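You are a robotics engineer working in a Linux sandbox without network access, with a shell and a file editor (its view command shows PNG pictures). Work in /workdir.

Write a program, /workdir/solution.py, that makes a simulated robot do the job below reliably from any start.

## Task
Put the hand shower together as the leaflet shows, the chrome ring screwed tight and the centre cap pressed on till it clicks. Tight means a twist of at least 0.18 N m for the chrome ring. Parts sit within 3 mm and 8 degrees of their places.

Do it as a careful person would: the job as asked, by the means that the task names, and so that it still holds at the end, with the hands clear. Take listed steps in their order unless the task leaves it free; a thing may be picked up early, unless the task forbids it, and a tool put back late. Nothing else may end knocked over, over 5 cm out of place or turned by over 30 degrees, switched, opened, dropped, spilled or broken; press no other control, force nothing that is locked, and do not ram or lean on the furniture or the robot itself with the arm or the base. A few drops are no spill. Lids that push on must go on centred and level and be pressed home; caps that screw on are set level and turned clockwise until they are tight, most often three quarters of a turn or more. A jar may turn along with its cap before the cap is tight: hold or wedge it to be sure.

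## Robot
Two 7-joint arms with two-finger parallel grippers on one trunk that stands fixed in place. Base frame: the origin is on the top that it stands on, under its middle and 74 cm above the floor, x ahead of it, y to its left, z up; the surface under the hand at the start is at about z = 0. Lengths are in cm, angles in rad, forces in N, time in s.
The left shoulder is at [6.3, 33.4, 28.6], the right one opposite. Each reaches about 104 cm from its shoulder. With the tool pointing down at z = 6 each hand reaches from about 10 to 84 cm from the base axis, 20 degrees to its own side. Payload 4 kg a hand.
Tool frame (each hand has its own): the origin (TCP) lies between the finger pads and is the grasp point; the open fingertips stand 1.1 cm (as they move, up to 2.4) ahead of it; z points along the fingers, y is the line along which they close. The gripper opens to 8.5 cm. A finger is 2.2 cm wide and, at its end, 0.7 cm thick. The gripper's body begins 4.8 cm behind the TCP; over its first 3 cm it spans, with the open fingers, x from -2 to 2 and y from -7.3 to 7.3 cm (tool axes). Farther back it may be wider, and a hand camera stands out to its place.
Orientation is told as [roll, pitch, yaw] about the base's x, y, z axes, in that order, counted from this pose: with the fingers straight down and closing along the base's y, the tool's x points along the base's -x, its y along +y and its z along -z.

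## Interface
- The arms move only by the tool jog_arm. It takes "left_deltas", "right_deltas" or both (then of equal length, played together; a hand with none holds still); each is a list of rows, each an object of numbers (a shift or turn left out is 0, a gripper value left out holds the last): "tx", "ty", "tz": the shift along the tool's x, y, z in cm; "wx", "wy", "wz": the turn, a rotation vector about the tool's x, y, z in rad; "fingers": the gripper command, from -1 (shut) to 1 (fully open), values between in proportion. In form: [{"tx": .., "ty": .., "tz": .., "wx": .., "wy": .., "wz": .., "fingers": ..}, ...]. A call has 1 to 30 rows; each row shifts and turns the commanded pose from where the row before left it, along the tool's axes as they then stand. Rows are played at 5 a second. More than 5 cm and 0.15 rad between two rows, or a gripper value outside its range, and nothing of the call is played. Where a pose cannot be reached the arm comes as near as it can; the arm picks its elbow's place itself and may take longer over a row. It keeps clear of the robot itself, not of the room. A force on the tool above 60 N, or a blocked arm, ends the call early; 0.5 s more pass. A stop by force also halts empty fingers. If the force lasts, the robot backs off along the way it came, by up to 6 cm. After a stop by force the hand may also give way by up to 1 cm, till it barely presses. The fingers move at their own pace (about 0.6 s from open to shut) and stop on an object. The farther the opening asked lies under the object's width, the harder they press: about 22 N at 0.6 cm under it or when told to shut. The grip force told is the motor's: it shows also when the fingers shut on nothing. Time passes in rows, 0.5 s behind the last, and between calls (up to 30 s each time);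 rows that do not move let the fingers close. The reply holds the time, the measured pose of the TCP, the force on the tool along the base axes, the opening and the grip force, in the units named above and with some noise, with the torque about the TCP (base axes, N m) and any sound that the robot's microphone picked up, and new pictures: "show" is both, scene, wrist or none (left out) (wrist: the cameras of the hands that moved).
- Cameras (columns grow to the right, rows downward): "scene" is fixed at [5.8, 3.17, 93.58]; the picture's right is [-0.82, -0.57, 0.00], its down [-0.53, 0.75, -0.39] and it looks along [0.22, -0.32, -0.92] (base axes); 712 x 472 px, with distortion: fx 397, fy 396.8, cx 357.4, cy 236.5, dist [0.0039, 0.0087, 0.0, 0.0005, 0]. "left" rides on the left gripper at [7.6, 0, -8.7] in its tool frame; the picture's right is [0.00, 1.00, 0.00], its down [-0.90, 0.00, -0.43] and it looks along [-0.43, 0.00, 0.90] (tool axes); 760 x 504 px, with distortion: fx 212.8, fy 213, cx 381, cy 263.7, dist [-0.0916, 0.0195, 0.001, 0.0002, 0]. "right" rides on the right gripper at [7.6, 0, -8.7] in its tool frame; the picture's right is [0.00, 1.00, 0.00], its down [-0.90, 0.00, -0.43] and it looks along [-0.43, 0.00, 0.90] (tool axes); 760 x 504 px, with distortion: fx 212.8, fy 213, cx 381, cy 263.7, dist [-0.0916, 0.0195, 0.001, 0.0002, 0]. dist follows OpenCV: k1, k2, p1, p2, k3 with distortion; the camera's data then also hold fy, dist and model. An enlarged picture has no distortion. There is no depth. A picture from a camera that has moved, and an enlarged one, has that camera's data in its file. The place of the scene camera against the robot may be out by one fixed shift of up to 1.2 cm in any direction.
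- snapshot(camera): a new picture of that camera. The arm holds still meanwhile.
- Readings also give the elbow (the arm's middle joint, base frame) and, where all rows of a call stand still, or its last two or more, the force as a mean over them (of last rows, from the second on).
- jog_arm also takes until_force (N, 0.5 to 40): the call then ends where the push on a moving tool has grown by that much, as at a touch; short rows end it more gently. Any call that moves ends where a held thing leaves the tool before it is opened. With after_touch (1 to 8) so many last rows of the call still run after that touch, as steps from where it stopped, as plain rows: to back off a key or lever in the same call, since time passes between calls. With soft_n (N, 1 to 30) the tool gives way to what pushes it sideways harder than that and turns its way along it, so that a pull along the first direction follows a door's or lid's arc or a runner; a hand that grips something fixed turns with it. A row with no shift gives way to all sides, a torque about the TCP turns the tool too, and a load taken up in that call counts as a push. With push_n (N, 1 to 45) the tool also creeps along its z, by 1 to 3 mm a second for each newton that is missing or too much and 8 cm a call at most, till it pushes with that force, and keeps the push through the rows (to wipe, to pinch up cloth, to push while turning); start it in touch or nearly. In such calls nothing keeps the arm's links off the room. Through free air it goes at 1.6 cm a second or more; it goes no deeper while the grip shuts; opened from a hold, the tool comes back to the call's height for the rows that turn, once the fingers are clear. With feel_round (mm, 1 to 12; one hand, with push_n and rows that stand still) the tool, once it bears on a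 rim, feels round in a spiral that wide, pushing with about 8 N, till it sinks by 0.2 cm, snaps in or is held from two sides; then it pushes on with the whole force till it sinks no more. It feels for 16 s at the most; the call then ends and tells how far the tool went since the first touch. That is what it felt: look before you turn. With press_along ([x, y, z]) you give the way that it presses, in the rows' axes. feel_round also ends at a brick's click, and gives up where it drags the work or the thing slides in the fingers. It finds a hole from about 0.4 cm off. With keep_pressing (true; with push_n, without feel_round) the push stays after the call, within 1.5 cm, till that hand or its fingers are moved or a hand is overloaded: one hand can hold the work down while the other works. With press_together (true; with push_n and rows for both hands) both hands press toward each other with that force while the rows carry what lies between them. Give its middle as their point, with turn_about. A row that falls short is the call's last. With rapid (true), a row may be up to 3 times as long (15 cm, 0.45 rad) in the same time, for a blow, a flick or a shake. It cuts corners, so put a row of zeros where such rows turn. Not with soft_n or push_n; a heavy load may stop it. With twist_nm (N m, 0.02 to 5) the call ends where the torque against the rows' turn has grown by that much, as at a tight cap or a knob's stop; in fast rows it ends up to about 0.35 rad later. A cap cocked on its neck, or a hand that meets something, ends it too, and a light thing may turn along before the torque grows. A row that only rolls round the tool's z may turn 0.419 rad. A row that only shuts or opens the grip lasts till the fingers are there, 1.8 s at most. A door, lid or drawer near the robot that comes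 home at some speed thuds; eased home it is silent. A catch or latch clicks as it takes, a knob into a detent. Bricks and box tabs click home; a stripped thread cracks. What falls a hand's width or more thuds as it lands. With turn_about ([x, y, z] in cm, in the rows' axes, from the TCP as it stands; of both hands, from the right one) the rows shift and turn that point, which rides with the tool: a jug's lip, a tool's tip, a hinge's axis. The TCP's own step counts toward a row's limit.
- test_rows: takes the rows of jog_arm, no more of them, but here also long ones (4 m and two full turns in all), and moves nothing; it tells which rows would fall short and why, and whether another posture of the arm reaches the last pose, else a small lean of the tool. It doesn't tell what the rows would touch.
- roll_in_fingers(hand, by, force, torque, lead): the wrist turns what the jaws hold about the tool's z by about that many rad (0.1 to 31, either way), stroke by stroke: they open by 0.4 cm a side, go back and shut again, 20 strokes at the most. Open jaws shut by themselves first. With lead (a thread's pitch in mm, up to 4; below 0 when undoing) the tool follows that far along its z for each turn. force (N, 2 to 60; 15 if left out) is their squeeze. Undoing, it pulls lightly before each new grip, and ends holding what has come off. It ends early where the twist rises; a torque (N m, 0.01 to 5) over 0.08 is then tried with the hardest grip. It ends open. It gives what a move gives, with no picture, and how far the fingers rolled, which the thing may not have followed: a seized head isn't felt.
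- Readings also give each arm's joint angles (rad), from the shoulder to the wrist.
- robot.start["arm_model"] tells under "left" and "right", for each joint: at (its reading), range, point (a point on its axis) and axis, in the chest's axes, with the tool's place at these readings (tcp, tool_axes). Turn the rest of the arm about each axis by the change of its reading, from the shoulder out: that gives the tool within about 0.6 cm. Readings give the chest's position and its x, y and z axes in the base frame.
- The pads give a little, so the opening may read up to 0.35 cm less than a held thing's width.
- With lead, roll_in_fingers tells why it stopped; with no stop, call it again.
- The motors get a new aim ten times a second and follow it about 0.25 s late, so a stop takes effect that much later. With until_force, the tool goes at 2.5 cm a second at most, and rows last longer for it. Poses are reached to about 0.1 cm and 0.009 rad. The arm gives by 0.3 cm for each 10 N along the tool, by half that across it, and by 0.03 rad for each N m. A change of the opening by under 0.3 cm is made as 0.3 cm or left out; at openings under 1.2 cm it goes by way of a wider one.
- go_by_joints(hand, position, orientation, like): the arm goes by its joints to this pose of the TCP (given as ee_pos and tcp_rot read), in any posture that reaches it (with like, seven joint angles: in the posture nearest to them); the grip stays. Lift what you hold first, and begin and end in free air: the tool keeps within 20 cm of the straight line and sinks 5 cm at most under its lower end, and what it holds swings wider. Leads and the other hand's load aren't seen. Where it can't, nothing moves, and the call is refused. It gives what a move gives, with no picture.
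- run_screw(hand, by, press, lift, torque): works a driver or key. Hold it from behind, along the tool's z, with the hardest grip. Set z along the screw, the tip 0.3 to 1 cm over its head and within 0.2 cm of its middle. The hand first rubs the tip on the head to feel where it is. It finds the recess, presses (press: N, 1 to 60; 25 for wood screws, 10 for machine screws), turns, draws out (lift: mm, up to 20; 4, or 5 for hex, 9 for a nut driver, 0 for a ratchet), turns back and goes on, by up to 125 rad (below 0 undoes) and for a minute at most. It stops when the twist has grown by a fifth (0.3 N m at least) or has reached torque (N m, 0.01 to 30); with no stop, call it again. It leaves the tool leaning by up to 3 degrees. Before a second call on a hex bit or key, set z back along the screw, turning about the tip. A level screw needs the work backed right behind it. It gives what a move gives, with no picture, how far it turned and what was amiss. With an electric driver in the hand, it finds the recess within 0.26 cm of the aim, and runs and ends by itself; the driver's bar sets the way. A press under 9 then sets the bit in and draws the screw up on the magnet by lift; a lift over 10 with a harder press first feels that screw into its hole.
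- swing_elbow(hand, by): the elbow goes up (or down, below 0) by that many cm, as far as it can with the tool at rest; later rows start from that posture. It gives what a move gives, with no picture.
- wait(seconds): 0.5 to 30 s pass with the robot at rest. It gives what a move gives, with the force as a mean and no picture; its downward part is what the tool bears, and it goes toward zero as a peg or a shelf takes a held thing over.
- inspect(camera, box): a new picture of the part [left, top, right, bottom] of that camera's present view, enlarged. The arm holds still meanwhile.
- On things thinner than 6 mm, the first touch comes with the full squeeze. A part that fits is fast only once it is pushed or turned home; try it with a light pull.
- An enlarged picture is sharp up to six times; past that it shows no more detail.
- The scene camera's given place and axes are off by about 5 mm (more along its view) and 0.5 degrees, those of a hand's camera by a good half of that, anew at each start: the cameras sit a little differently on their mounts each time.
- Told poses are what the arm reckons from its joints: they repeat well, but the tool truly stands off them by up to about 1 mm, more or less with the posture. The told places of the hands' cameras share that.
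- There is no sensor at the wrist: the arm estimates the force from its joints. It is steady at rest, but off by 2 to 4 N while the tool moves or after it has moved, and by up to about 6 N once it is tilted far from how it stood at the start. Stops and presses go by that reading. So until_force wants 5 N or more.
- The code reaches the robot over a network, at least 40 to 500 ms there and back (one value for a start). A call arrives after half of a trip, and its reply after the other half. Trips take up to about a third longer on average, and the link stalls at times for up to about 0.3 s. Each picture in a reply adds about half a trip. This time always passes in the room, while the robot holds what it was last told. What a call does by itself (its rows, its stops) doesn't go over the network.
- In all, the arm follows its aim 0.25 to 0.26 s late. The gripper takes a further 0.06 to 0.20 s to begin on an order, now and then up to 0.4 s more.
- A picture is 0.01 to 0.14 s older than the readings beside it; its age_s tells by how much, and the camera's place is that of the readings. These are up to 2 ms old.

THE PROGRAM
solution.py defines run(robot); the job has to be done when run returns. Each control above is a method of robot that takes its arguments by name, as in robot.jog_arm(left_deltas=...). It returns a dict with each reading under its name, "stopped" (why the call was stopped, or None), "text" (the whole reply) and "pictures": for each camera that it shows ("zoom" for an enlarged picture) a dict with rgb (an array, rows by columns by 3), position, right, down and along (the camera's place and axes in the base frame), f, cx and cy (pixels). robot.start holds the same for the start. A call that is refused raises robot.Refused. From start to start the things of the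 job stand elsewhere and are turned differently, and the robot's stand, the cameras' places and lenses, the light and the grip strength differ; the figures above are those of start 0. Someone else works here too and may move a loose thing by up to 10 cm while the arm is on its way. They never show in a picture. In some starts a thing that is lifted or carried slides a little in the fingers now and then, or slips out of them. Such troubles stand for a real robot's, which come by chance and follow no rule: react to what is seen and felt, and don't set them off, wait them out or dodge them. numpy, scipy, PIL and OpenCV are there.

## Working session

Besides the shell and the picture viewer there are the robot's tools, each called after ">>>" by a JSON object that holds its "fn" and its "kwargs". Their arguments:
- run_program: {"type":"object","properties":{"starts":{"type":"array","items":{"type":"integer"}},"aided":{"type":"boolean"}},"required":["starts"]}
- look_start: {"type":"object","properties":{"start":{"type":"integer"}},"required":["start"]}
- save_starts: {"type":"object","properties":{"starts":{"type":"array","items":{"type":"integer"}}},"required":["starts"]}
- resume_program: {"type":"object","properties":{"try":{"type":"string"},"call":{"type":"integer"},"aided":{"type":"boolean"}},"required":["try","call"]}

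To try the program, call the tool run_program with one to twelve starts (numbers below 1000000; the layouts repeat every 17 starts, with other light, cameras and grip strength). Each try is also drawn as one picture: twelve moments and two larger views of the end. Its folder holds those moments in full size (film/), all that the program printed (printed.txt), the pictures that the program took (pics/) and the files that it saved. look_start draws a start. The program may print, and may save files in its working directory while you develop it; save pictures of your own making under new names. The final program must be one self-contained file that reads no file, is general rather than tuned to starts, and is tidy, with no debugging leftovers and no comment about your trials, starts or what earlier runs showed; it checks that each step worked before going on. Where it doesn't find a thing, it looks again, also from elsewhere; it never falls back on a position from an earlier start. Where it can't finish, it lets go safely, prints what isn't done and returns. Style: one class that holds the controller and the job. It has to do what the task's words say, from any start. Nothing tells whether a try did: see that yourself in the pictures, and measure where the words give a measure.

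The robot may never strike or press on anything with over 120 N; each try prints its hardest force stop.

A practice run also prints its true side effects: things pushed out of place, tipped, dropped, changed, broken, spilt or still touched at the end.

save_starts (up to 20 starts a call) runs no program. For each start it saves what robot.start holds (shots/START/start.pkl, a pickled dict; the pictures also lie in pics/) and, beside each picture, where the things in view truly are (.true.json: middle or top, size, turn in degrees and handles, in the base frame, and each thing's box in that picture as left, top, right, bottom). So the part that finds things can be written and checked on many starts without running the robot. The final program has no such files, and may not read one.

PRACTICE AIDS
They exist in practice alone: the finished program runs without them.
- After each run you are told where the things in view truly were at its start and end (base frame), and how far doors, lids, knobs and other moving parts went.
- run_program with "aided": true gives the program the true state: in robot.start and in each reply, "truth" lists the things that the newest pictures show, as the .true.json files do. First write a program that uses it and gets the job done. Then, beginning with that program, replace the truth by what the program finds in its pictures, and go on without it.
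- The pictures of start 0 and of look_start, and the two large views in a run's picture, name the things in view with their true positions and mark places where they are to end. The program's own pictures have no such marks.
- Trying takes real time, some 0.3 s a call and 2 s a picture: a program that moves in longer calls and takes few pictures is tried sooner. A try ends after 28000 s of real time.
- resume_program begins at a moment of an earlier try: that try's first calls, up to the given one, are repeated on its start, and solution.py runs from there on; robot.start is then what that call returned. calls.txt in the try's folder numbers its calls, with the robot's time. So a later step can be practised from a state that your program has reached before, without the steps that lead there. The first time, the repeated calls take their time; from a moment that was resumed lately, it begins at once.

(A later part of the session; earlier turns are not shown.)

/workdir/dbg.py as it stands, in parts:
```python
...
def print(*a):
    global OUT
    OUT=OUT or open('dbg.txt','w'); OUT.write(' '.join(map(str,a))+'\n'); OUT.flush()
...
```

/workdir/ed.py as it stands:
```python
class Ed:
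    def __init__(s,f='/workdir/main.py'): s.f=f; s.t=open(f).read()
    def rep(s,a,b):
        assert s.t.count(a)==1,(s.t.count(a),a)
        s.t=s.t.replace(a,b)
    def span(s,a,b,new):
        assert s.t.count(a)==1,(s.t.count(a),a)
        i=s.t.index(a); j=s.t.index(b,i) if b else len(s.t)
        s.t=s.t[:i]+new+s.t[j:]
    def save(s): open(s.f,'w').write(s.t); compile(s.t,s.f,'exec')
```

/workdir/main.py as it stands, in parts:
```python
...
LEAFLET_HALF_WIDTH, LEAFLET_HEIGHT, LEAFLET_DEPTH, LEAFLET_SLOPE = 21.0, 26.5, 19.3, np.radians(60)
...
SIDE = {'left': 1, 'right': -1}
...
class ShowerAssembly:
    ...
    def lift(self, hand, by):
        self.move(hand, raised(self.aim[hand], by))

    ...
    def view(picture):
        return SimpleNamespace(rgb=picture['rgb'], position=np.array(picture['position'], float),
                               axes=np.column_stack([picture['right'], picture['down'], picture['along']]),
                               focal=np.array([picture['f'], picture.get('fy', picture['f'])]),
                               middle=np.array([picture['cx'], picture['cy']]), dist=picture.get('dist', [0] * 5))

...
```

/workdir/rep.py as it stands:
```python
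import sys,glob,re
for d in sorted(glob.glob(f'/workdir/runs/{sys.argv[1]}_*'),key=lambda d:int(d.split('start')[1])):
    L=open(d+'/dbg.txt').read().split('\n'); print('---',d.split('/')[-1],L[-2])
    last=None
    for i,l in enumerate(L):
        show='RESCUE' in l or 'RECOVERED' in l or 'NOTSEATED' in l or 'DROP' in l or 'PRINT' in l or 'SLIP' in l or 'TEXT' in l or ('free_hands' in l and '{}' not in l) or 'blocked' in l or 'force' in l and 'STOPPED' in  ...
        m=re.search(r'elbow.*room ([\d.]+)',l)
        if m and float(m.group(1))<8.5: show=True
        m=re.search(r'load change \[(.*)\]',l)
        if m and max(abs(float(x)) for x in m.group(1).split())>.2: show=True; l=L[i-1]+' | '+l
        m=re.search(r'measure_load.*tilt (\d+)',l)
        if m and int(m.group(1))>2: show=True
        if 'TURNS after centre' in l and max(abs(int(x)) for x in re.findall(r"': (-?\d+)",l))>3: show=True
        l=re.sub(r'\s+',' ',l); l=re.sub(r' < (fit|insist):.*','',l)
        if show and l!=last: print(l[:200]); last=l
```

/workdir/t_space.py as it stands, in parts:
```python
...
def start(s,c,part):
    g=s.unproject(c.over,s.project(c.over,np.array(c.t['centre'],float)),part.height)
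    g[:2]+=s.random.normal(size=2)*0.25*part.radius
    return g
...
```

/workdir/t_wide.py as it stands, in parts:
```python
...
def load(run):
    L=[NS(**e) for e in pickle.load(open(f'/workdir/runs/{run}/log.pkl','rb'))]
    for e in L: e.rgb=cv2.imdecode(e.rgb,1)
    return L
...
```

```bash
cd /workdir; python rep.py 046 | grep -v "NOTSEATED.*foot \(0.0\|1.1\)\|RECOVERED\|SLIP" | cut -c1-170
```

```text
--- 046_start63 [418 t821] end; pictures 87
[416 t817] TURNS after centre cap handle -44.0 {'disc': 0, 'wheel': -4, 'chamber': 2, 'plate': -5} z 6.5 tilt 0
--- 046_start112 [548 t767] end; pictures 117
PRINT Mishap: the seal ring has shifted in the fingers. measure_load:1266 < put_on:1277 < bring:1405
[98 t110] free_hands {'seal ring': ([35.7, -30.9, 7.0], 16, 123.0)}
PRINT Mishap: the seal ring is not on its seat. fit:1412
[165 t205] free_hands {'seal ring': ([35.2, -30.6, 2.9], 15, -160.0)}
[190 t237] RESCUE seal ring [ 35.36 -30.33 1.96] tilt 19 true [35.3, -30.4, 2.2] tilt 0 foot 2.0 cost 33 right [ 4.99 -0.29 -0.6 ] w 0.5 end -0.60 [ 36. -16.]
PRINT Mishap: the fingers missed the seal ring. grasp:1115 < rescue:1185 < recover:1210 < bring:1395
PRINT Mishap: the inlet strainer slipped out of the fingers. check_load:1159 < follow:214 < glide:222 < cross:411 < travel:400 < approach_head:1254 < put_on:1274 < bring:
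[222 t284] free_hands {'inlet strainer': ([23.3, -11.1, 0.5], 90, -146.0)}
[231 t297] seat inlet strainer False NOTSEATED true [23.3, -11.1, 0.5] tilt 90 foot -0.1
[240 t308] RESCUE inlet strainer [ 23.28 -11.3 0.49] tilt 90 true [23.3, -11.1, 0.5] tilt 90 foot -0.1 cost 2 left [ 2.7 -1. -0.6] w 1.0 end 0.97 [ 36. -16.]
[546 t765] TURNS after centre cap handle 154.0 {'disc': 0, 'wheel': 12, 'chamber': -2, 'plate': -3} z 6.5 tilt 0
--- 046_start113 [446 t727] end; pictures 102
--- 046_start114 [411 t671] end; pictures 86
[409 t668] TURNS after centre cap handle -34.0 {'disc': 6, 'wheel': -2, 'chamber': 4, 'plate': 4} z 6.5 tilt 0
--- 046_start115 [524 t776] end; pictures 120
PRINT Mishap: the pictures of the left camera do not agree. calibrate:955
PRINT Mishap: the seal ring has shifted in the fingers. measure_load:1266 < put_on:1277 < bring:1405
[137 t169] free_hands {'seal ring': ([35.6, 17.3, 7.5], 10, 162.0)}
[522 t774] TURNS after centre cap handle -108.0 {'disc': 6, 'wheel': 0, 'chamber': -2, 'plate': -5} z 6.5 tilt 0
--- 046_start116 [427 t658] end; pictures 92
[106 t144] seat seal ring False NOTSEATED true [31.8, -6.0, 2.8] tilt 12 foot 1.8
PRINT Mishap: the chrome ring is no longer where it was seen. sight:1108 < take:1127 < pick_up:1144 < bring:1404
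[425 t656] TURNS after centre cap handle -53.0 {'disc': -1, 'wheel': -11, 'chamber': -2, 'plate': -2} z 6.5 tilt 0
--- 046_start117 [915 t1611] end; pictures 282
 [50] STOPPED stopped in row 3 (left hand): the arm was blocked; the commanded pose is now the measured one
PRINT Mishap: the left hand did not get where it was sent (it fell short). glide:233 < cross:411 < travel:400 < calibrate:934
[50 t43] free_hands {'inlet strainer': ([33.6, 8.3, 0.5], 90, 99.0), 'leaflet': ([44.0, 26.1, 15.0], 12, -102.0)}
 [53] STOPPED stopped in row 3 (left hand): the force on the tool passed its limit at 74 N (the readings are from after the stop); the commanded pose is now the measured 
PRINT Mishap: the left hand did not get where it was sent (stopped in row 3 (left hand): the force on the tool passed its limit at 74 N (the readings are from after the s
[54 t47] free_hands {'inlet strainer': ([33.6, 8.3, 0.5], 90, 99.0), 'leaflet': ([44.2, 26.1, 14.8], 10, -103.0)}
 [57] STOPPED stopped in row 3 (left hand): the force on the tool passed its limit at 73 N (the readings are from after the stop); the commanded pose is now the measured 
PRINT Mishap: the left hand did not get where it was sent (stopped in row 3 (left hand): the force on the tool passed its limit at 73 N (the readings are from after the s
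[58 t50] free_hands {'inlet strainer': ([33.6, 8.3, 0.5], 90, 99.0), 'leaflet': ([44.4, 26.1, 14.7], 10, -103.0)}
 [71] STOPPED stopped in row 3 (left hand): the force on the tool passed its limit at 84 N (the readings are from after the stop); the commanded pose is now the measured 
PRINT Mishap: the left hand did not get where it was sent (stopped in row 3 (left hand): the force on the tool passed its limit at 84 N (the readings are from after the s
[72 t69] free_hands {'inlet strainer': ([33.6, 8.3, 0.5], 90, 99.0)}
PRINT Mishap: the pictures of the left camera do not agree. calibrate:955
[104 t105] free_hands {'inlet strainer': ([33.6, 8.3, 0.5], 90, 99.0)}
 [143] STOPPED stopped in row 8 (right hand): the force on the tool passed its limit at 65 N (the readings are from after the stop); the commanded pose is now the measure
PRINT Mishap: the right hand did not get where it was sent (stopped in row 8 (right hand): the force on the tool passed its limit at 65 N (the readings are from after the
[144 t166] free_hands {'inlet strainer': ([33.6, 8.3, 0.5], 90, 99.0)}
PRINT Mishap: the pictures of the right camera do not agree. calibrate:955
[173 t200] free_hands {'inlet strainer': ([31.3, 30.7, 0.5], 90, 95.0)}
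PRINT Mishap: the inlet strainer is no longer where it was seen. sight:1108 < take:1127 < pick_up:1144 < bring:1404
[260 t322] free_hands {'inlet strainer': ([31.3, 30.7, 0.5], 90, 95.0)}
[267 t329] seat inlet strainer False NOTSEATED true [31.3, 30.7, 0.5] tilt 90 foot -0.2
PRINT Mishap: not found: inlet strainer. seek:861 < recover:1195 < bring:1395
[358 t508] free_hands {'inlet strainer': ([31.3, 30.7, 0.5], 90, 95.0)}
[363 t514] seat inlet strainer False NOTSEATED true [31.3, 30.7, 0.5] tilt 90 foot -0.2
PRINT Mishap: not found: inlet strainer. seek:861 < recover:1195 < bring:1395
[448 t683] free_hands {'inlet strainer': ([31.3, 30.7, 0.5], 90, 95.0)}
[455 t692] seat inlet strainer False NOTSEATED true [31.3, 30.7, 0.5] tilt 90 foot -0.2
PRINT Mishap: not found: inlet strainer. seek:861 < recover:1195 < bring:1395
[495 t769] free_hands {'inlet strainer': ([31.3, 30.7, 0.5], 90, 95.0)}
[500 t775] seat inlet strainer False NOTSEATED true [31.3, 30.7, 0.5] tilt 90 foot -0.2
PRINT Mishap: not found: inlet strainer. seek:861 < recover:1195 < bring:1395
[560 t900] free_hands {'inlet strainer': ([31.3, 30.7, 0.5], 90, 95.0)}
[568 t910] seat inlet strainer False NOTSEATED true [31.3, 30.7, 0.5] tilt 90 foot -0.2
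PRINT Mishap: not found: inlet strainer. seek:861 < recover:1195 < bring:1395
[627 t1031] free_hands {'inlet strainer': ([31.3, 30.7, 0.5], 90, 95.0)}
[632 t1036] seat inlet strainer False NOTSEATED true [31.3, 30.7, 0.5] tilt 90 foot -0.2
PRINT Mishap: not found: inlet strainer. seek:861 < recover:1195 < bring:1395
[703 t1178] free_hands {'inlet strainer': ([31.3, 30.7, 0.5], 90, 95.0)}
[708 t1184] seat inlet strainer False NOTSEATED true [31.3, 30.7, 0.5] tilt 90 foot -0.2
PRINT Mishap: not found: inlet strainer. seek:861 < recover:1195 < bring:1395
[768 t1311] free_hands {'inlet strainer': ([31.3, 30.7, 0.5], 90, 95.0)}
[773 t1317] seat inlet strainer False NOTSEATED true [31.3, 30.7, 0.5] tilt 90 foot -0.2
PRINT Mishap: not found: inlet strainer. seek:861 < recover:1195 < bring:1395
[845 t1473] free_hands {'inlet strainer': ([31.3, 30.7, 0.5], 90, 95.0)}
[852 t1483] seat inlet strainer False NOTSEATED true [31.3, 30.7, 0.5] tilt 90 foot -0.2
PRINT Mishap: not found: inlet strainer. seek:861 < recover:1195 < bring:1395
PRINT Giving up: too many mishaps in one step. Not done: inlet strainer, diverter disc, pulse wheel, spray chamber, nozzle plate, chrome ring, centre cap. insist:1442 < r
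[913 t1609] free_hands {'inlet strainer': ([31.3, 30.7, 0.5], 90, 95.0)}
--- 046_start118 [438 t640] end; pictures 98
PRINT Mishap: the nozzle plate is no longer where it was seen. sight:1108 < take:1127 < pick_up:1144 < bring:1404
[436 t638] TURNS after centre cap handle -31.0 {'disc': 0, 'wheel': 6, 'chamber': 1, 'plate': 4} z 6.5 tilt 0
--- 046_start119 [439 t677] end; pictures 105
PRINT Mishap: the nozzle plate is no longer where it was seen. sight:1108 < take:1127 < pick_up:1144 < bring:1404
--- 046_start120 [595 t919] end; pictures 133
PRINT Mishap: the pulse wheel is no longer under the fingers. take:1133 < pick_up:1144 < bring:1404
PRINT Mishap: the nozzle plate slipped out of the fingers. check_load:1159 < follow:214 < glide:222 < move:236 < put_on:1276 < bring:1405
[264 t382] free_hands {'nozzle plate': ([52.4, -8.9, 6.7], 31, -165.0)}
[272 t389] seat nozzle plate False NOTSEATED true [52.4, -8.9, 6.7] tilt 31 foot 5.1
[284 t406] RESCUE nozzle plate [52.4 -8.79 6.81] tilt 31 true [52.4, -8.9, 6.7] tilt 31 foot 5.1 cost 3 left [8.48 0.03 0. ] w 4.7 end 0.54 [36. 0.]
PRINT Mishap: the nozzle plate slipped out of the fingers. check_load:1159 < follow:214 < glide:222 < move:236 < put_on:1276 < bring:1405
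[329 t490] free_hands {'nozzle plate': ([49.9, -19.1, 0.5], 176, -53.0)}
[337 t497] seat nozzle plate False NOTSEATED true [49.9, -19.1, 0.5] tilt 176 foot 0.1 (old)
[348 t512] RESCUE nozzle plate [ 49.94 -19.08 0.37] tilt 178 true [49.9, -19.1, 0.5] tilt 176 foot 0.1 (old) cost 3 left [ 2.44 -2.68 -0.6 ] w 4.7 end 1.40 [32. 0.]
PRINT Mishap: the nozzle plate slipped out of the fingers. check_load:1159 < follow:214 < glide:222 < move:236 < put_on:1276 < bring:1405
[385 t580] free_hands {'nozzle plate': ([48.6, -15.3, 3.0], 124, 140.0)}
[403 t599] RESCUE nozzle plate [ 47.76 -17.25 0.34] tilt 178 true [47.8, -17.3, 0.3] tilt 180 foot 0.0 cost 4 right [ 2.47 -1.75 -0.45] w 4.7 end 1.40 [20. 4.]
--- 046_start121 [467 t614] end; pictures 110
PRINT Mishap: the seal ring has shifted in the fingers. measure_load:1266 < put_on:1277 < bring:1405
[112 t132] free_hands {'seal ring': ([56.9, 6.8, 7.7], 8, 160.0)}
PRINT Mishap: the diverter disc is no longer under the fingers. take:1133 < pick_up:1144 < bring:1404
--- 046_start122 [547 t806] end; pictures 118
PRINT Mishap: the seal ring slipped out of the fingers. check_load:1159 < follow:214 < glide:222 < move:236 < lift:267 < pick_up:1151 < bring:1404
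[277 t401] measure_load pulse wheel [0.83] [28.22 -8.06 8.23 -0.49] moved 0.25 err [ 0.22 -0.16 -0.37 1. ] tilt 0 | [277 t401] load change [-0.24 0.04 -0.02 -0.02 0. ]
PRINT Mishap: the nozzle plate is no longer where it was seen. sight:1108 < take:1127 < pick_up:1144 < bring:1404
PRINT Mishap: the chrome ring has shifted in the fingers. measure_load:1266 < put_on:1277 < bring:1405
[545 t804] TURNS after centre cap handle 149.0 {'disc': 5, 'wheel': -1, 'chamber': 7, 'plate': 2} z 6.5 tilt 0
```

```bash
cd /workdir && sed -n 1,45p runs/046_start117/dbg.txt | sed 's/  */ /g' | cut -c1-200; grep -h " room " runs/046_*/dbg.txt | sed 's/  */ /g; s/np.float64//; s/array//' | grep -v elbow | cut -c1-110
```

```text
[0 t0] room 3.597711 (array([44.8, 23.1, 0. ]), np.float64(1.5800000000000032)) [43. 1.61]
[0 t0] find ['diverter disc', 'spray chamber', 'nozzle plate', 'handle', 'chrome ring', 'seal ring', 'pulse wheel', 'inlet strainer', 'centre cap']
[2 t4] straighten left 13.6 -> 0.5 q3 1.04 -> 0.09 dt 4.0 calls 2 [0. 0. 0.]
[3 t6] straighten right 6.8 -> 0.8 q3 -0.53 -> -0.02 dt 2.0 calls 1 [0. 0. 0.]
[4 t8] overlook (46, 0) right [50.2 -0.01 29.43 3.14 0. ]
[6 t8] scan diverter disc [0.99, 0.99] [37.07 10.72 1. -1.1 ] moved 0.05 err [-0.13 -0.28 0. -0.28] tilt 0
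[7 t8] scan spray chamber [0.98, 0.1] [60.49 9.6 1.3 -0.58] moved 0.13 err [-0.11 -0.3 -0. 0. ] tilt 0
[8 t8] scan nozzle plate [0.96, 0.57, 0.96] [26.74 10.78 1.55 0. ] moved 0.11 err [-0.26 -0.22 -0.05 0. ] tilt 0
[9 t8] scan handle [0.96] [49.01 17.61 3. 0. ] moved 0.17 err [ -0.16 -0.29 0. -101. ] tilt 0
[14 t8] scan pulse wheel [0.83] [28.76 -8.26 0.9 -0.16] moved 0.01 err [-0.34 -0.36 -0. 0. ] tilt 0
[15 t8] scan inlet strainer [0.97] [42.94 10.78 1.65 0. ] moved 0.06 err [-0.16 -0.22 -0.05 0. ] tilt 0
[20 t14] overlook [49.01 17.61 3. 0. ] right [49. 13.41 29.43 1.57 0. ]
[23 t18] overlook (20, 0) right [24.2 -0.01 29.43 3.14 0. ]
[25 t18] scan chrome ring [0.6] None [18.82 10.09 3.7 0. ] 
[28 t18] scan seal ring [0.97, 0.76, 0.97] [18.85 10.73 1.3 0. ] moved 0.07 err [-0.15 -0.27 -0. 0. ] tilt 0
[31 t24] overlook (75, 0) right [ 68.64 -11. 26.87 1.05 0.3 ]
[33 t24] scan chrome ring [0.92, 0.13] [69.4 13.31 3.7 0. ] moved 0.05 err [-0.3 0.41 0. 0. ] tilt 0
[34 t24] scan centre cap [0.97, 0.05] [ 79.92 -11.18 1.2 0. ] moved 0.13 err [-0.18 0.22 -0. 0. ] tilt 0
[34 t24] found diverter disc [37.07 10.72 1. -1.1 ] err [-0.13 -0.28 0. -0.28] tilt 0
[34 t24] found spray chamber [60.49 9.6 1.3 -0.58] err [-0.11 -0.3 -0. 0. ] tilt 0
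[34 t24] found nozzle plate [26.74 10.78 1.55 0. ] err [-0.26 -0.22 -0.05 0. ] tilt 0
[34 t24] found handle [49.01 17.61 3. 1.74] err [-0.16 -0.29 0. -1.5 ] tilt 0
[34 t24] found chrome ring [69.4 13.31 3.7 0. ] err [-0.3 0.41 0. 0. ] tilt 0
[34 t24] found seal ring [18.85 10.73 1.3 0. ] err [-0.15 -0.27 -0. 0. ] tilt 0
[34 t24] found pulse wheel [28.76 -8.26 0.9 -0.16] err [-0.34 -0.36 -0. 0. ] tilt 0
[34 t24] found inlet strainer [42.94 10.78 1.65 0. ] err [-0.16 -0.22 -0.05 0. ] tilt 0
[34 t24] found centre cap [ 79.92 -11.18 1.2 0. ] err [-0.18 0.22 -0. 0. ] tilt 0
[37 t28] straighten left 1.4 -> 1.4 q3 -0.07 -> -0.07 dt 0.0 calls 0 [-0. 0.01 0.05]
[38 t29] elbow left [23.99 34.4 66.6 ] model [23.84 31.98 66.71] room 9.6 aim [53.78 30.28 26.49 2.11 0. ] [-0.04 0.45 -0.16 1.43 0.08 1.27 -2.23]
[39 t30] straighten left 2.4 -> 0.7 q3 -0.16 -> -0.01 dt 1.2 calls 1 [0. 0. 0.]
[40 t31] straighten left 1.4 -> 1.4 q3 -0.07 -> -0.07 dt 0.0 calls 0 [-0.02 0.07 0.01]
[42 t33] straighten left 2.0 -> 0.5 q3 -0.12 -> 0.01 dt 1.1 calls 1 [0. 0. 0.]
[43 t34] straighten left 1.1 -> 1.1 q3 -0.04 -> -0.04 dt 0.0 calls 0 [-0.05 -0.01 0.07]
[45 t36] straighten left 1.6 -> 0.4 q3 -0.10 -> 0.01 dt 1.1 calls 1 [0. 0. 0.]
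[46 t38] straighten left 1.3 -> 1.3 q3 -0.07 -> -0.07 dt 0.0 calls 0 [0. 0. 0.]
[48 t40] straighten left 2.2 -> 0.7 q3 -0.15 -> 0.00 dt 1.2 calls 1 [0. 0. 0.]
 [50] STOPPED stopped in row 3 (left hand): the arm was blocked; the commanded pose is now the measured one
[50 t43] elbow left [21.11 29.3 67.69] model [20.97 29.18 67.75] room 14.5 aim [49.69 21.84 26.49 0.19 0. ] [ 0.28 0.38 -0.02 1.49 -0.03 1.24 -0.41]
PRINT Mishap: the left hand did not get where it was sent (it fell short). glide:233 < cross:411 < travel:400 < calibrate:934 < insist:1439
[50 t43] free_hands {'inlet strainer': ([33.6, 8.3, 0.5], 90, 99.0), 'leaflet': ([44.0, 26.1, 15.0], 12, -102.0)}
[52 t44] straighten left 1.8 -> 1.8 q3 -0.03 -> -0.03 dt 0.0 calls 0 [ 0.01 -0.12 0.07]
 [53] STOPPED stopped in row 3 (left hand): the force on the tool passed its limit at 74 N (the readings are from after the stop); the commanded pose is now the measured one
PRINT Mishap: the left hand did not get where it was sent (stopped in row 3 (left hand): the force on the tool passed its limit at 74 N (the readings are from after the stop); the commanded pose is no
[54 t47] free_hands {'inlet strainer': ([33.6, 8.3, 0.5], 90, 99.0), 'leaflet': ([44.2, 26.1, 14.8], 10, -103.0)}
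 [57] STOPPED stopped in row 3 (left hand): the force on the tool passed its limit at 73 N (the readings are from after the stop); the commanded pose is now the measured one
[0 t0] room 3.369165 (([48.3, 9.2, 0. ]), (0.7200000000000024)) [60.5 0.81]
[0 t0] room 3.7785275 (([ 46.6, -16.8, 0. ]), (0.04000000000000188)) [72.5 0. ]
[0 t0] room 3.8131704 (([ 62.8, -21.1, 0. ]), (-1.5999999999999996)) [50. -1.47]
[0 t0] room 3.7769036 (([ 64.2, -21.7, 0. ]), (-1.2799999999999994)) [51. -1.47]
[0 t0] room 3.669334 (([44.9, 10.3, 0. ]), (0.6800000000000024)) [62. 0.79]
[0 t0] room 3.597711 (([44.8, 23.1, 0. ]), (1.5800000000000032)) [43. 1.61]
[0 t0] room 4.83125 (([ 42.6, -27.7, 0. ]), (-0.1599999999999983)) [68. -0.01]
[0 t0] room 3.8120265 (([ 48.3, -31.8, 0. ]), (1.8041124150158794e-15)) [73. 0.]
[0 t0] room 3.767086 (([ 57.7, -13.7, 0. ]), (-0.0199999999999982)) [82.5 0. ]
[0 t0] room 3.7663121 (([ 48.6, -17.4, 0. ]), (-1.3799999999999994)) [43. -1.57]
[0 t0] room 4.6886024 (([52.6, 4. , 0. ]), (0.7600000000000025)) [63.5 0.79]
[0 t0] room 4.2449107 (([ 61.8, -21.4, 0. ]), (-1.5799999999999996)) [48.5 -1.57]
```

View /workdir/runs/046_start117/film.png

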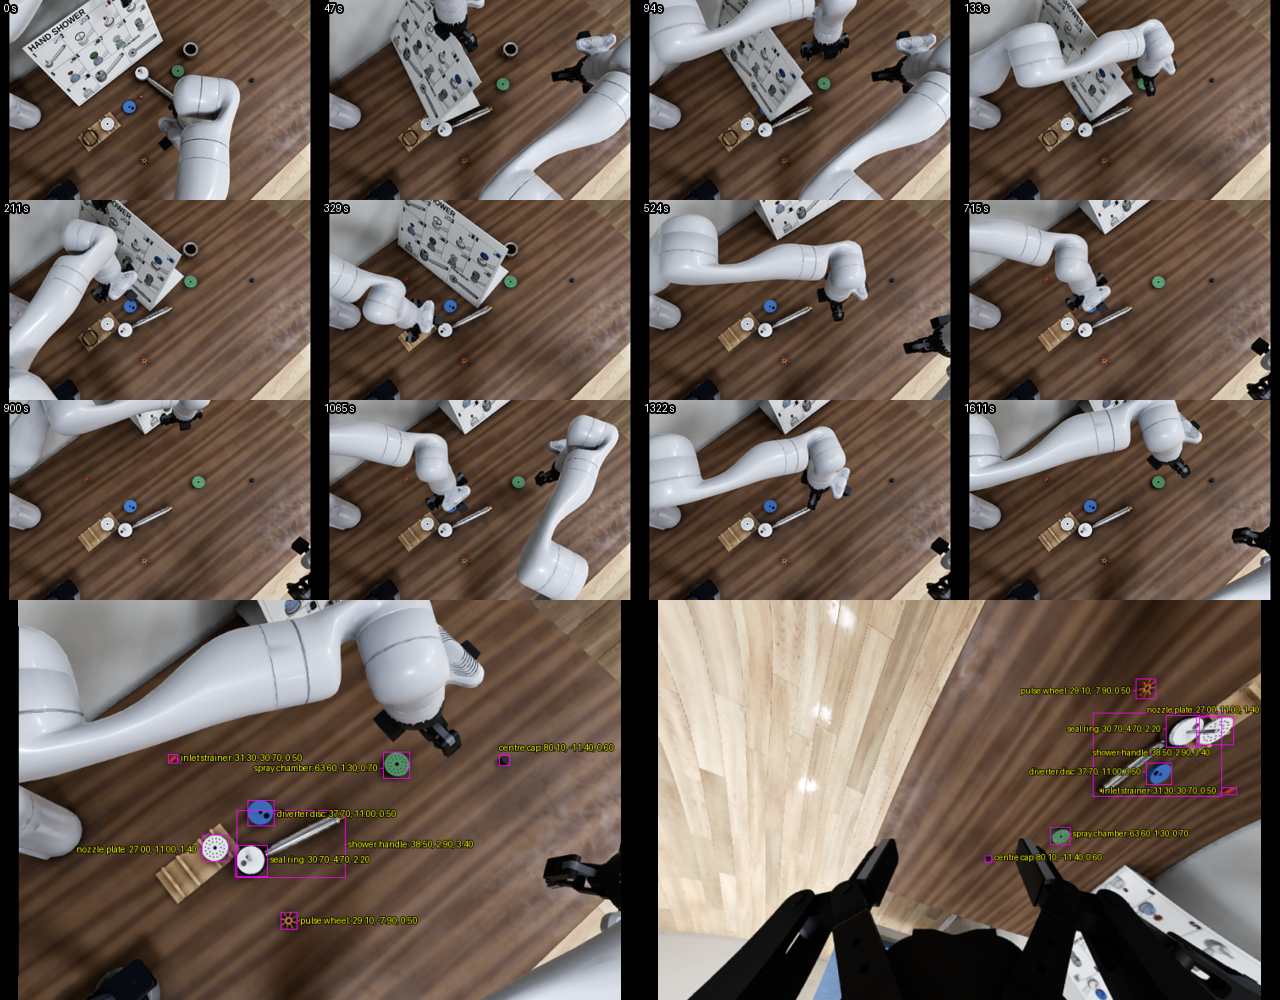

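```bash
cd /workdir && python - <<'E'
import pickle,numpy as np
from dbg import *
import builtins
E=pickle.load(open('runs/046_start117/elb.pkl','rb'))
for h,n,aim,el,m,q,w,p in E:
    if n<=51 and (h=='left' or n<5): builtins.print(h,n,aim,'meas',p,'el',el,q)
M=pickle.load(open('runs/046_start117/mishap1.pkl','rb')); S=M['start0']
for k in S:
    if 'left' in k: builtins.print(k,S[k])
L=pickle.load(open('runs/046_start117/log.pkl','rb'))
last=None
for v in L[:34]:
    t=v['T'].get('leaflet'); 
    if t and (t['centre'],t['yaw'])!=last: builtins.print(v['n'],t['at'],t['centre'],t['yaw'],t['tilt']); last=(t['centre'],t['yaw'])
E
sed -n 1,3p runs/046_start117/calls.txt; sed -n 34,51p runs/046_start117/calls.txt | tr '\n' ';'
```

```text
right 4 [50.2  -0.01 29.43  3.14  0.  ] meas [50.24 -0.09 29.42] el [ 25.8 -19.7  63.2] [ 0.61  0.6  -0.05  1.06  0.03  1.48  2.49]
left 35 [54.95 33.99 26.49  2.88  0.  ] meas [54.92 33.99 26.52] el [24.69 33.51 66.31] [ 0.    0.46  0.04  1.4  -0.02  1.28 -2.85]
left 36 [54.59 32.73 26.49  2.63  0.  ] meas [54.58 32.75 26.52] el [24.4  33.69 66.41] [-0.01  0.45 -0.02  1.41  0.01  1.28 -2.63]
left 37 [54.2  31.49 26.49  2.37  0.  ] meas [54.2  31.5  26.54] el [24.1  33.79 66.61] [-0.02  0.45 -0.07  1.42  0.03  1.27 -2.43]
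left 38 [53.78 30.28 26.49  2.11  0.  ] meas [53.78 30.37 26.44] el [23.99 34.4  66.6 ] [-0.04  0.45 -0.16  1.43  0.08  1.27 -2.23]
left 40 [53.33 29.08 26.49  1.86  0.  ] meas [53.31 29.15 26.5 ] el [23.41 32.91 66.89] [ 0.04  0.43 -0.07  1.45  0.03  1.26 -1.97]
left 41 [52.85 27.9  26.49  1.6   0.  ] meas [52.83 27.97 26.49] el [23.41 33.09 66.92] [ 0.03  0.43 -0.12  1.45  0.06  1.27 -1.76]
left 43 [52.33 26.74 26.49  1.34  0.  ] meas [52.28 26.73 26.56] el [22.91 31.82 67.11] [ 0.1   0.41 -0.04  1.47  0.02  1.26 -1.5 ]
left 44 [51.79 25.61 26.49  1.09  0.  ] meas [51.8  25.67 26.7 ] el [22.61 31.99 67.19] [ 0.09  0.41 -0.1   1.48  0.04  1.26 -1.31]
left 46 [50.93 23.96 26.49  0.7   0.  ] meas [51.06 23.94 27.21] el [21.91 31.09 67.51] [ 0.15  0.39 -0.07  1.48  0.03  1.27 -0.97]
left 47 [50.01 22.36 26.49  0.32  0.  ] meas [49.93 21.83 27.24] el [21.3  31.41 67.8 ] [ 0.14  0.38 -0.15  1.51  0.06  1.25 -0.66]
left 49 [48.7  20.32 26.49 -0.2   0.  ] meas [47.66 17.04 28.05] el [20.19 29.19 68.  ] [ 0.3   0.36 -0.06  1.5  -0.    1.28 -0.34]
left 50 [49.69 21.84 26.49  0.19  0.  ] meas [50.23 18.28 27.42] el [21.11 29.3  67.69] [ 0.28  0.38 -0.02  1.49 -0.03  1.24 -0.41]
left 51 [50.23 18.28 27.42  0.12  0.  ] meas [50.24 18.16 27.49] el [21.2  29.48 67.7 ] [ 0.26  0.38 -0.03  1.49 -0.04  1.24 -0.37]
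left_ee_pos [55.29, 35.25, 26.49]
left_tcp_rot [0.0, 0.0, 0.0]
left_ft_force [0.0, 0.0, 0.0]
left_wrist_torque [0.0, 0.0, 0.0]
left_width 8.5
left_finger_force 0.0
left_joint angles [0.539, 0.618, 1.042, 1.403, -0.531, 1.417, -2.642]
left_elbow [27.72, 21.0, 62.59]
5 5 [43.7, 33.3, 13.3] 0.0 0
70 70 [44.7, 26.0, 14.8] -103.0 11
79 79 [48.0, 25.7, 13.8] -91.0 3
87 87 [47.7, 25.6, 13.8] -92.0 3
89 89 [45.7, 26.5, 13.9] -96.0 2
1 3.1 s swing_elbow
2 4.0 s go_by_joints
3 6.0 s go_by_joints
34 25.1 s inspect;35 26.2 s jog_arm;36 27.2 s jog_arm;37 28.1 s jog_arm;38 29.1 s jog_arm;39 30.3 s go_by_joints;40 31.3 s jog_arm;41 32.3 s jog_arm;42 33.4 s go_by_joints;43 34.4 s jog_arm;44 35.3 s jog_arm;45 36.4 s go_by_joints;46 37.7 s jog_arm;47 39.1 s jog_arm;48 40.3 s go_by_joints;49 41.9 s jog_arm;50 43.0 s jog_arm;51 43.8 s jog_arm;
```

```bash
cd /workdir && for s in 63 112 113 114 115 116 118 119 120 121 122; do echo -n "$s: "; grep -h "TURNS after \(div\|pul\|spr\|noz\|chr\|cen\)" runs/046_start$s/dbg.txt | python -c "
import sys,re
R=[(float(re.search(r'handle (\S+)',l).group(1)),eval(re.search(r'\{.*\}',l).group(0))) for l in sys.stdin]
print('H',[int(h) for h,_ in R],*[f'{k[0]} {[r[k] for _,r in R if k in r]}' for k in ('disc','wheel','chamber','plate')])"; done; grep -h "locate_head \(side\|inlet\)\|locate_head handle" runs/046_start11[45]/dbg.txt runs/046_start122/dbg.txt | sed 's/  */ /g' | cut -c1-150 | head -40
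```

```text
63: H [-42, -42, -42, -42, -42, -44] d [0, 0, -1, 0, 0, 0] w [2, 2, 3, -4, -4] c [4, 5, 3, 2] p [3, -4, -5]
112: H [155, 155, 154, 154, 154, 154] d [0, 1, 1, 1, 0, 0] w [1, 1, 1, 11, 12] c [1, 1, -3, -2] p [1, -3, -3]
113: H [-61, -61, -62, -62, -62, -61] d [-3, 3, 3, 3, 3, 0] w [1, 2, 1, 1, -1] c [0, -1, -1, -3] p [-1, -1, -3]
114: H [-40, -40, -38, -39, -33, -34] d [-1, -1, -2, -2, 7, 6] w [-2, -4, -4, -1, -2] c [-4, -3, 5, 4] p [-3, 5, 4]
115: H [-115, -114, -114, -107, -107, -108] d [-1, -1, -1, -5, 6, 6] w [-1, -1, -5, 0, 0] c [-1, -7, -3, -2] p [-7, -6, -5]
116: H [-53, -54, -54, -54, -54, -53] d [-1, 0, 0, 0, -1, -1] w [-1, -1, -1, -10, -11] c [-1, -2, -2, -2] p [-2, -2, -2]
118: H [-31, -31, -31, -31, -32, -31] d [2, 2, 2, 2, 0, 0] w [1, 1, 1, 6, 6] c [1, 1, 1, 1] p [1, 4, 4]
119: H [150, 149, 149, 148, 148, 147] d [-1, 0, -1, 0, 1, 0] w [0, -1, 0, 2, 1] c [1, 2, 3, 2] p [2, 3, 2]
120: H [-166, -164, -164, -164, -164, -167] d [0, -1, -1, 0, -1, 0] w [-2, -2, -1, -2, -1] c [-1, -1, -1, 0] p [-1, -1, 0]
121: H [99, 99, 99, 99, 99, 96] d [2, 2, 1, 1, 1, 1] w [2, 1, 1, 1, 1] c [3, 2, 2, 2] p [2, 2, 2]
122: H [151, 151, 151, 152, 151, 149] d [2, 0, 0, 0, 5, 5] w [-2, -2, -2, 1, -1] c [0, 3, 7, 7] p [-1, 3, 2]
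[114 t171] locate_head handle [0.8, 0.99] [31.42 9.31 3. 2.45] moved 0.35 err [0.09 0.13 0. 0.5 ] tilt 0
[114 t171] locate_head side hole [0.99] [30.39 10.19 3. 0. ] moved 0.02 err [0.09 0.15 0. 0. ] tilt 0
[145 t218] locate_head handle [0.98, 1.0] [31.44 9.31 3. 2.44] moved 0.05 err [ 0. 0.13 0. -0.3 ] tilt 0
[145 t218] locate_head side hole [0.99] [30.39 10.19 3. 0. ] moved 0.02 err [-0.01 0.15 0. 0. ] tilt 0
[176 t264] locate_head handle [0.99, 1.0] [31.42 9.27 3. 2.44] moved 0.05 err [-0.02 0.1 0. 0. ] tilt 0
[176 t264] locate_head inlet strainer [0.98] [30.41 10.12 4. 0. ] moved 0.04 err [0.01 0.12 0. 0. ] tilt 0
[205 t307] locate_head handle [0.81, 1.0] [31.57 9.23 4. 2.44] moved 0.04 err [ 0.03 0.05 1. -0.07] tilt 0
[205 t307] locate_head inlet strainer [0.98] [30.57 10.12 4. 0. ] moved 0.04 err [0.07 0.12 0. 0. ] tilt 0
[235 t353] locate_head handle [0.9, 1.0] [31.48 9.27 4. 2.41] moved 0.08 err [ 0.05 0.1 1. -1.92] tilt 0
[265 t415] locate_head handle [0.93, 1.0] [31.5 9.39 5.3 2.41] moved 0.02 err [ 0.04 0.14 2.3 -3.92] tilt 0
[292 t457] locate_head handle [0.88, 0.99] [31.47 9.58 5.75 2.41] moved 0.04 err [ 0.02 0.11 2.75 -2.92] tilt 0
[387 t637] locate_head handle [0.94, 0.9] [31.58 9.9 6.1 2.56] moved 0.07 err [0.05 0.09 3.1 0.5 ] tilt 0
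[135 t167] locate_head handle [0.84, 0.98] [36.18 18.04 3. 1.13] moved 0.34 err [-0.18 0.07 0. 2. ] tilt 0
[135 t167] locate_head side hole [0.99] [36.79 19.26 3. 0. ] moved 0.04 err [-0.18 0.09 0. 0. ] tilt 0
[190 t256] locate_head handle [0.81, 0.98] [36.21 18.07 3. 1.11] moved 0.05 err [-0.14 0.1 0. 0.43] tilt 0
[190 t256] locate_head side hole [0.99] [36.82 19.3 3. 0. ] moved 0.02 err [-0.15 0.12 0. 0. ] tilt 0
[224 t300] locate_head handle [0.97, 1.0] [36.21 18.05 3. 1.11] moved 0.05 err [-0.05 0.08 0. 0.52] tilt 0
[224 t300] locate_head side hole [0.99] [36.81 19.27 3. 0. ] moved 0.01 err [-0.05 0.1 0. 0. ] tilt 0
[254 t340] locate_head handle [0.98, 1.0] [36.3 18.08 3. 1.11] moved 0.10 err [ 0.17 -0.05 0. -0.33] tilt 0
[254 t340] locate_head inlet strainer [0.95] [36.89 19.31 4. 0. ] moved 0.01 err [0.09 0.01 0. 0. ] tilt 0
[299 t423] locate_head handle [0.73, 1.0] [36.17 18.27 4. 1.12] moved 0.16 err [-0.03 0.07 1. -0.83] tilt 0
[299 t423] locate_head inlet strainer [0.97] [36.72 19.47 4. 0. ] moved 0.04 err [-0.08 0.07 0. 0. ] tilt 0
[333 t482] locate_head handle [0.91, 1.0] [36.13 18.32 4. 1.14] moved 0.03 err [-0.05 0.06 1. -0.78] tilt 0
[367 t525] locate_head handle [0.91, 0.99] [36.07 18.36 5.3 1.14] moved 0.03 err [-0. 0. 2.3 -0.78] tilt 0
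[395 t575] locate_head handle [0.91, 0.99] [36.1 18.52 5.75 1.14] moved 0.03 err [ 0.04 0.02 2.75 -7.78] tilt 0
[495 t741] locate_head handle [0.93, 0.91] [36.06 18.61 6.1 1.27] moved 0.06 err [-0.13 0.05 3.1 1. ] tilt 0
[171 t251] locate_head handle [0.79, 0.99] [28.06 -7.88 3. 5.76] moved 0.13 err [ 0.02 0.02 0. -1. ] tilt 0
[171 t251] locate_head side hole [0.98] [29.25 -8.54 3. 0. ] moved 0.03 err [0.03 0.02 0. 0. ] tilt 0
[201 t289] locate_head handle [0.97, 1.0] [28.07 -7.9 3. 5.78] moved 0.04 err [0.03 0.01 0. 0.05] tilt 0
[201 t289] locate_head side hole [0.98] [29.26 -8.56 3. 0. ] moved 0.01 err [ 0.04 -0. 0. 0. ] tilt 0
[244 t347] locate_head handle [0.99, 1.0] [28.11 -7.85 3. 5.77] moved 0.06 err [ 0.07 0.06 0. -0.13] tilt 0
[244 t347] locate_head inlet strainer [0.97] [29.29 -8.47 4. 0. ] moved 0.03 err [-0.01 0.03 0. 0. ] tilt 0
[275 t399] locate_head handle [0.86, 1.0] [28.15 -7.88 4. 5.79] moved 0.03 err [0.11 0.02 1. 0.85] tilt 0
[275 t399] locate_head inlet strainer [0.98] [29.31 -8.52 4. 0. ] moved 0.03 err [ 0.01 -0.02 0. 0. ] tilt 0
[306 t438] locate_head handle [0.98, 0.99] [28.06 -7.9 4. 5.78] moved 0.03 err [0.11 0.1 1. 0.13] tilt 0
[350 t495] locate_head handle [0.98, 1.0] [28.03 -7.91 5.3 5.78] moved 0.03 err [-0.01 0.09 2.3 0.13] tilt 0
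[384 t551] locate_head handle [0.95, 0.99] [27.97 -7.86 5.75 5.78] moved 0.03 err [-0.04 -0.09 2.75 -0.87] tilt 0
[419 t600] locate_head handle [0.93, 1.0] [27.97 -7.86 5.75 5.78] moved 0.01 err [-0.04 -0.08 2.75 -0.87] tilt 0
[525 t780] locate_head handle [0.92, 0.93] [27.88 -7.61 6.1 5.75] moved 0.16 err [-0.02 0.04 3.1 0.5 ] tilt 0
```

```bash
cd /workdir && show(){ awk "/=== fit $2/,/TURNS after $2/" runs/046_start$1/dbg.txt | sed 's/  */ /g' | cut -c1-170 | grep "locate_head\|measure_load\|lower\|press\|STOPPED\|lies_flat\|TURNS" | tail -n $3; echo; }; show 114 chrome 11; show 115 nozzle 11; show 115 chrome 11; show 122 chrome 11; show 112 chrome 9; show 63 chrome 9
for d in runs/04[46]_*; do awk '/=== fit/{n=$(NF-1)} /press 8/{c[n]++} END{for(k in c) printf "%s:%d ",k,c[k]; print ""}' $d/dbg.txt; done
```

```text
[285 t447] lower to 3.56 got 3.51 [0.2, -1.0, 1.4] 
[292 t457] locate_head handle [0.88, 0.99] [31.47 9.58 5.75 2.41] moved 0.04 err [ 0.02 0.11 2.75 -2.92] tilt 0
[294 t460] measure_load chrome ring [0.83] [31.41 9.57 11.07 0.05] moved 0.03 err [ 0.01 0.07 -0.03 0. ] tilt 0
[300 t468] lower to 5.88 got 9.13 [-0.2, -0.8, 1.5] TOUCH
[301 t471] press 8 [31.51 9.72 7.52 0.32 0. ] [0.5, 0.0, 1.0] [-0.07, 0.08, -0.01] 5.8
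[302 t489] press 8 [31.55 9.73 6.21 0.32 0. ] [-1.0, 0.4, 10.0] [0.11, 0.1, 0.16] 5.8
[309 t496] lies_flat chrome ring [0.85, 0.11] [31.54 9.82 6.55 2.41] moved 0.25 err [0.14 0.12 0.05 0. ] tilt 0
[309 t496] lies_flat chrome ring [0.86, 0.04] [31.5 9.78 6.55 2.41] moved 0.20 err [0.1 0.08 0.05 0. ] tilt 0
[309 t496] TURNS after chrome ring handle -33.0 {'disc': 7, 'wheel': -1, 'chamber': 5, 'plate': 5} z 4.6 tilt 0

[357 t513] lower to 3.40 got 3.42 [-1.9, 1.5, 1.9] 
[367 t525] locate_head handle [0.91, 0.99] [36.07 18.36 5.3 1.14] moved 0.03 err [-0. 0. 2.3 -0.78] tilt 0
[369 t527] measure_load nozzle plate [0.86] [36.08 18.49 7.89 1.13] moved 0.09 err [-0.02 0.09 -0.11 0. ] tilt 1
[373 t532] lower to 7.15 got 8.70 [-1.1, 0.2, -0.8] TOUCH
[374 t535] press 8 [36.12 18.39 8.61 1.4 0. ] [-1.1, -0.1, 7.5] [-0.21, -0.15, -0.08] 4.81
[375 t553] press 8 [36.14 18.41 7.34 1.4 0. ] [-2.3, 0.4, 8.7] [-0.17, -0.31, -0.08] 4.81
[382 t559] lies_flat nozzle plate [0.87] [36.12 18.48 5.75 1.15] moved 0.13 err [ 0.02 -0.02 -0.05 0. ] tilt 0
[382 t559] lies_flat nozzle plate [0.99] [36.1 18.51 5.75 1.15] moved 0.15 err [ 0. 0.01 -0.05 0. ] tilt 0
[382 t559] TURNS after nozzle plate handle -107.0 {'disc': -5, 'wheel': -5, 'chamber': -7, 'plate': -7} z 5.6 tilt 0

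[388 t568] lower to 3.56 got 3.37 [-1.0, 1.9, 2.3] 
[395 t575] locate_head handle [0.91, 0.99] [36.1 18.52 5.75 1.14] moved 0.03 err [ 0.04 0.02 2.75 -7.78] tilt 0
[397 t577] measure_load chrome ring [0.81] [36.07 18.54 11.05 0.09] moved 0.04 err [-0.03 0.04 -0.05 0. ] tilt 0
[401 t586] lower to 5.96 got 6.26 [-1.9, 0.2, 7.2] 
[408 t592] lies_flat chrome ring [0.88, 0.21] [36.05 18.63 6.55 1.14] moved 0.12 err [-0.05 0.13 0.05 0. ] tilt 0
[408 t592] lies_flat chrome ring [0.92, -0.02] [36. 18.62 6.55 1.14] moved 0.14 err [-0.1 0.12 0.05 0. ] tilt 0
[408 t592] TURNS after chrome ring handle -107.0 {'disc': 6, 'wheel': 0, 'chamber': -3, 'plate': -6} z 4.6 tilt 0

[398 t568] lies_flat chrome ring [0.28] None [27.97 -7.86 6.55 5.78] 
[407 t579] lies_flat chrome ring [0.88, 0.05] [48. -7.95 3.7 0. ] moved 0.04 err [0.1 0.05 0. 0. ] tilt 0
[407 t579] lies_flat chrome ring [0.94, 0.05] [47.92 -7.95 3.7 0. ] moved 0.03 err [0.02 0.05 0. 0. ] tilt 0
[407 t579] lies_flat chrome ring [0.93, 0.0] [47.93 -7.97 3.7 0. ] moved 0.04 err [0.03 0.03 0. 0. ] tilt 0
[413 t593] lower to 3.56 got 3.60 [0.9, 1.6, 2.6] 
[419 t600] locate_head handle [0.93, 1.0] [27.97 -7.86 5.75 5.78] moved 0.01 err [-0.04 -0.08 2.75 -0.87] tilt 0
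[421 t602] measure_load chrome ring [0.77] [27.82 -7.85 10.93 0.02] moved 0.10 err [ 0.02 -0.05 -0.07 0. ] tilt 0
[426 t611] lower to 5.96 got 6.27 [0.0, 1.6, 3.4] TOUCH
[433 t616] lies_flat chrome ring [0.92, 0.15] [27.95 -7.8 6.55 5.78] moved 0.06 err [ 0.05 -0. 0.05 0. ] tilt 0
[433 t616] lies_flat chrome ring [0.89, 0.05] [27.89 -7.8 6.55 5.78] moved 0.09 err [-0.01 -0. 0.05 0. ] tilt 0
[433 t616] TURNS after chrome ring handle 151.0 {'disc': 5, 'wheel': 1, 'chamber': 7, 'plate': 3} z 4.6 tilt 0

[417 t572] lower to 3.56 got 3.61 [-0.9, 0.3, -0.7] 
[424 t581] locate_head handle [0.97, 0.99] [ 35.84 -30.99 5.75 5.85] moved 0.03 err [ 0.1 -0.16 2.75 1.09] tilt 0
[426 t582] measure_load chrome ring [0.8] [ 35.77 -31.11 11.1 0.62] moved 0.12 err [-0.03 -0.11 -0.1 0. ] tilt 0
[433 t593] lower to 6.01 got 6.33 [-1.8, 0.3, -3.1] TOUCH
[440 t599] lies_flat chrome ring [0.82, 0.15] [ 36.06 -31.08 6.55 5.85] moved 0.24 err [ 0.06 -0.08 0.05 0. ] tilt 0
[440 t599] lies_flat chrome ring [0.91, 0.05] [ 36.01 -31.12 6.55 5.85] moved 0.22 err [ 0.01 -0.12 0.05 0. ] tilt 0
[440 t599] TURNS after chrome ring handle 154.0 {'disc': 0, 'wheel': 11, 'chamber': -3, 'plate': -3} z 4.6 tilt 0

[293 t568] lower to 3.56 got 3.69 [0.5, 0.8, 1.5] 
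[300 t580] locate_head handle [0.91, 0.99] [31.72 8.65 5.75 2.45] moved 0.03 err [ 0.1 -0.04 2.75 2.48] tilt 0
[302 t583] measure_load chrome ring [0.87] [31.75 8.59 11.06 0.09] moved 0.04 err [-0.05 -0.01 -0.04 0. ] tilt 0
[305 t593] lower to 5.97 got 6.44 [0.6, -0.5, 2.1] TOUCH
[312 t601] lies_flat chrome ring [0.88, 0.09] [32.05 8.7 6.55 2.45] moved 0.34 err [0.05 0. 0.05 0. ] tilt 0
[312 t601] lies_flat chrome ring [0.82, 0.03] [32.04 8.66 6.55 2.45] moved 0.32 err [ 0.04 -0.04 0.05 0. ] tilt 0
[312 t601] TURNS after chrome ring handle -42.0 {'disc': 0, 'wheel': -4, 'chamber': 3, 'plate': -4} z 4.6 tilt 0

centre:1 pulse:2 diverter:2 spray:2 nozzle:2 
inlet:2 diverter:2 nozzle:2 
inlet:1 pulse:3 diverter:2 spray:5 nozzle:3 
centre:1 pulse:2 diverter:2 chrome:1 nozzle:2 
inlet:1 pulse:2 diverter:2 spray:2 nozzle:2 
centre:1 inlet:2 pulse:2 diverter:2 spray:1 nozzle:1 
centre:1 pulse:2 diverter:2 spray:2 chrome:2 nozzle:2 
centre:1 inlet:1 pulse:2 diverter:2 spray:2 nozzle:2 
centre:1 inlet:1 diverter:2 spray:1 nozzle:2 

centre:1 pulse:2 diverter:2 spray:1 nozzle:2 
centre:1 inlet:1 spray:1 nozzle:2 
pulse:2 nozzle:2 
nozzle:2 
pulse:2 spray:2 nozzle:2 
inlet:1 pulse:2 diverter:2 spray:2 nozzle:2 
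```

```bash
cd /workdir && python - <<'E'
from ed import Ed
e=Ed()
e.rep("""        views = [self.view(picture) for picture in self.robot.start['pictures'].values()]
""","""        for hand in SIDE:  # the fingers may begin astride the leaflet's top edge
            if self.aim[hand][2] < LEAFLET_HEIGHT + 6:
                self.lift(hand, LEAFLET_HEIGHT + 7 - self.aim[hand][2])
        views = [self.view(picture) for picture in self.robot.start['pictures'].values()]
""")
e.save()
E
cat t_room.py; ls shots | wc -l
```

```text
import pickle,numpy as np,time,sys
from types import SimpleNamespace as NS
from main import *
from lay import truth
for n in range(34):
    s=pickle.load(open(f'shots/{n}/start.pkl','rb')); A=ShowerAssembly(NS(start=s)); t0=time.time()
    sc=A.map_room([A.view(p) for p in s['pictures'].values()])
    t=truth(n)['leaflet']; aw=np.radians(t['yaw']+90); foot=np.array(t['centre'])*[1,1,0]-9.65*unit(aw); e=A.leaflet[0]-foot
    print(n,round(sc,2),'err back %.1f side %.1f ang %.1f'%(e@unit(aw),e@unit(aw+np.pi/2),np.degrees(wrap(A.leaflet[1]-aw))),'wall %.1f %.1f'%(A.wall[0],np.degrees(A.wall[1])),'%.1fs'%(time.time()-t0))
36
```

>>> {"fn": "save_starts", "kwargs": {"starts": [64,65,66,67,68,69,70,71,72,73,74,75,76,77,78,79,80,81,82,83]}}

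```text
shots/64: start.pkl, pics/000_scene.true.json, pics/000_right.true.json, pics/000_left.true.json
shots/65: start.pkl, pics/000_scene.true.json, pics/000_right.true.json, pics/000_left.true.json
shots/66: start.pkl, pics/000_scene.true.json, pics/000_right.true.json, pics/000_left.true.json
shots/67: start.pkl, pics/000_scene.true.json, pics/000_right.true.json, pics/000_left.true.json
shots/68: start.pkl, pics/000_scene.true.json, pics/000_right.true.json, pics/000_left.true.json
shots/69: start.pkl, pics/000_scene.true.json, pics/000_right.true.json, pics/000_left.true.json
shots/70: start.pkl, pics/000_scene.true.json, pics/000_right.true.json, pics/000_left.true.json
shots/71: start.pkl, pics/000_scene.true.json, pics/000_right.true.json, pics/000_left.true.json
shots/72: start.pkl, pics/000_scene.true.json, pics/000_right.true.json, pics/000_left.true.json
shots/73: start.pkl, pics/000_scene.true.json, pics/000_right.true.json, pics/000_left.true.json
shots/74: start.pkl, pics/000_scene.true.json, pics/000_right.true.json, pics/000_left.true.json
shots/75: start.pkl, pics/000_scene.true.json, pics/000_right.true.json, pics/000_left.true.json
shots/76: start.pkl, pics/000_scene.true.json, pics/000_right.true.json, pics/000_left.true.json
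shots/77: start.pkl, pics/000_scene.true.json, pics/000_right.true.json, pics/000_left.true.json
shots/78: start.pkl, pics/000_scene.true.json, pics/000_right.true.json, pics/000_left.true.json
shots/79: start.pkl, pics/000_scene.true.json, pics/000_right.true.json, pics/000_left.true.json
shots/80: start.pkl, pics/000_scene.true.json, pics/000_right.true.json, pics/000_left.true.json
shots/81: start.pkl, pics/000_scene.true.json, pics/000_right.true.json, pics/000_left.true.json
shots/82: start.pkl, pics/000_scene.true.json, pics/000_right.true.json, pics/000_left.true.json
shots/83: start.pkl, pics/000_scene.true.json, pics/000_right.true.json, pics/000_left.true.json
```

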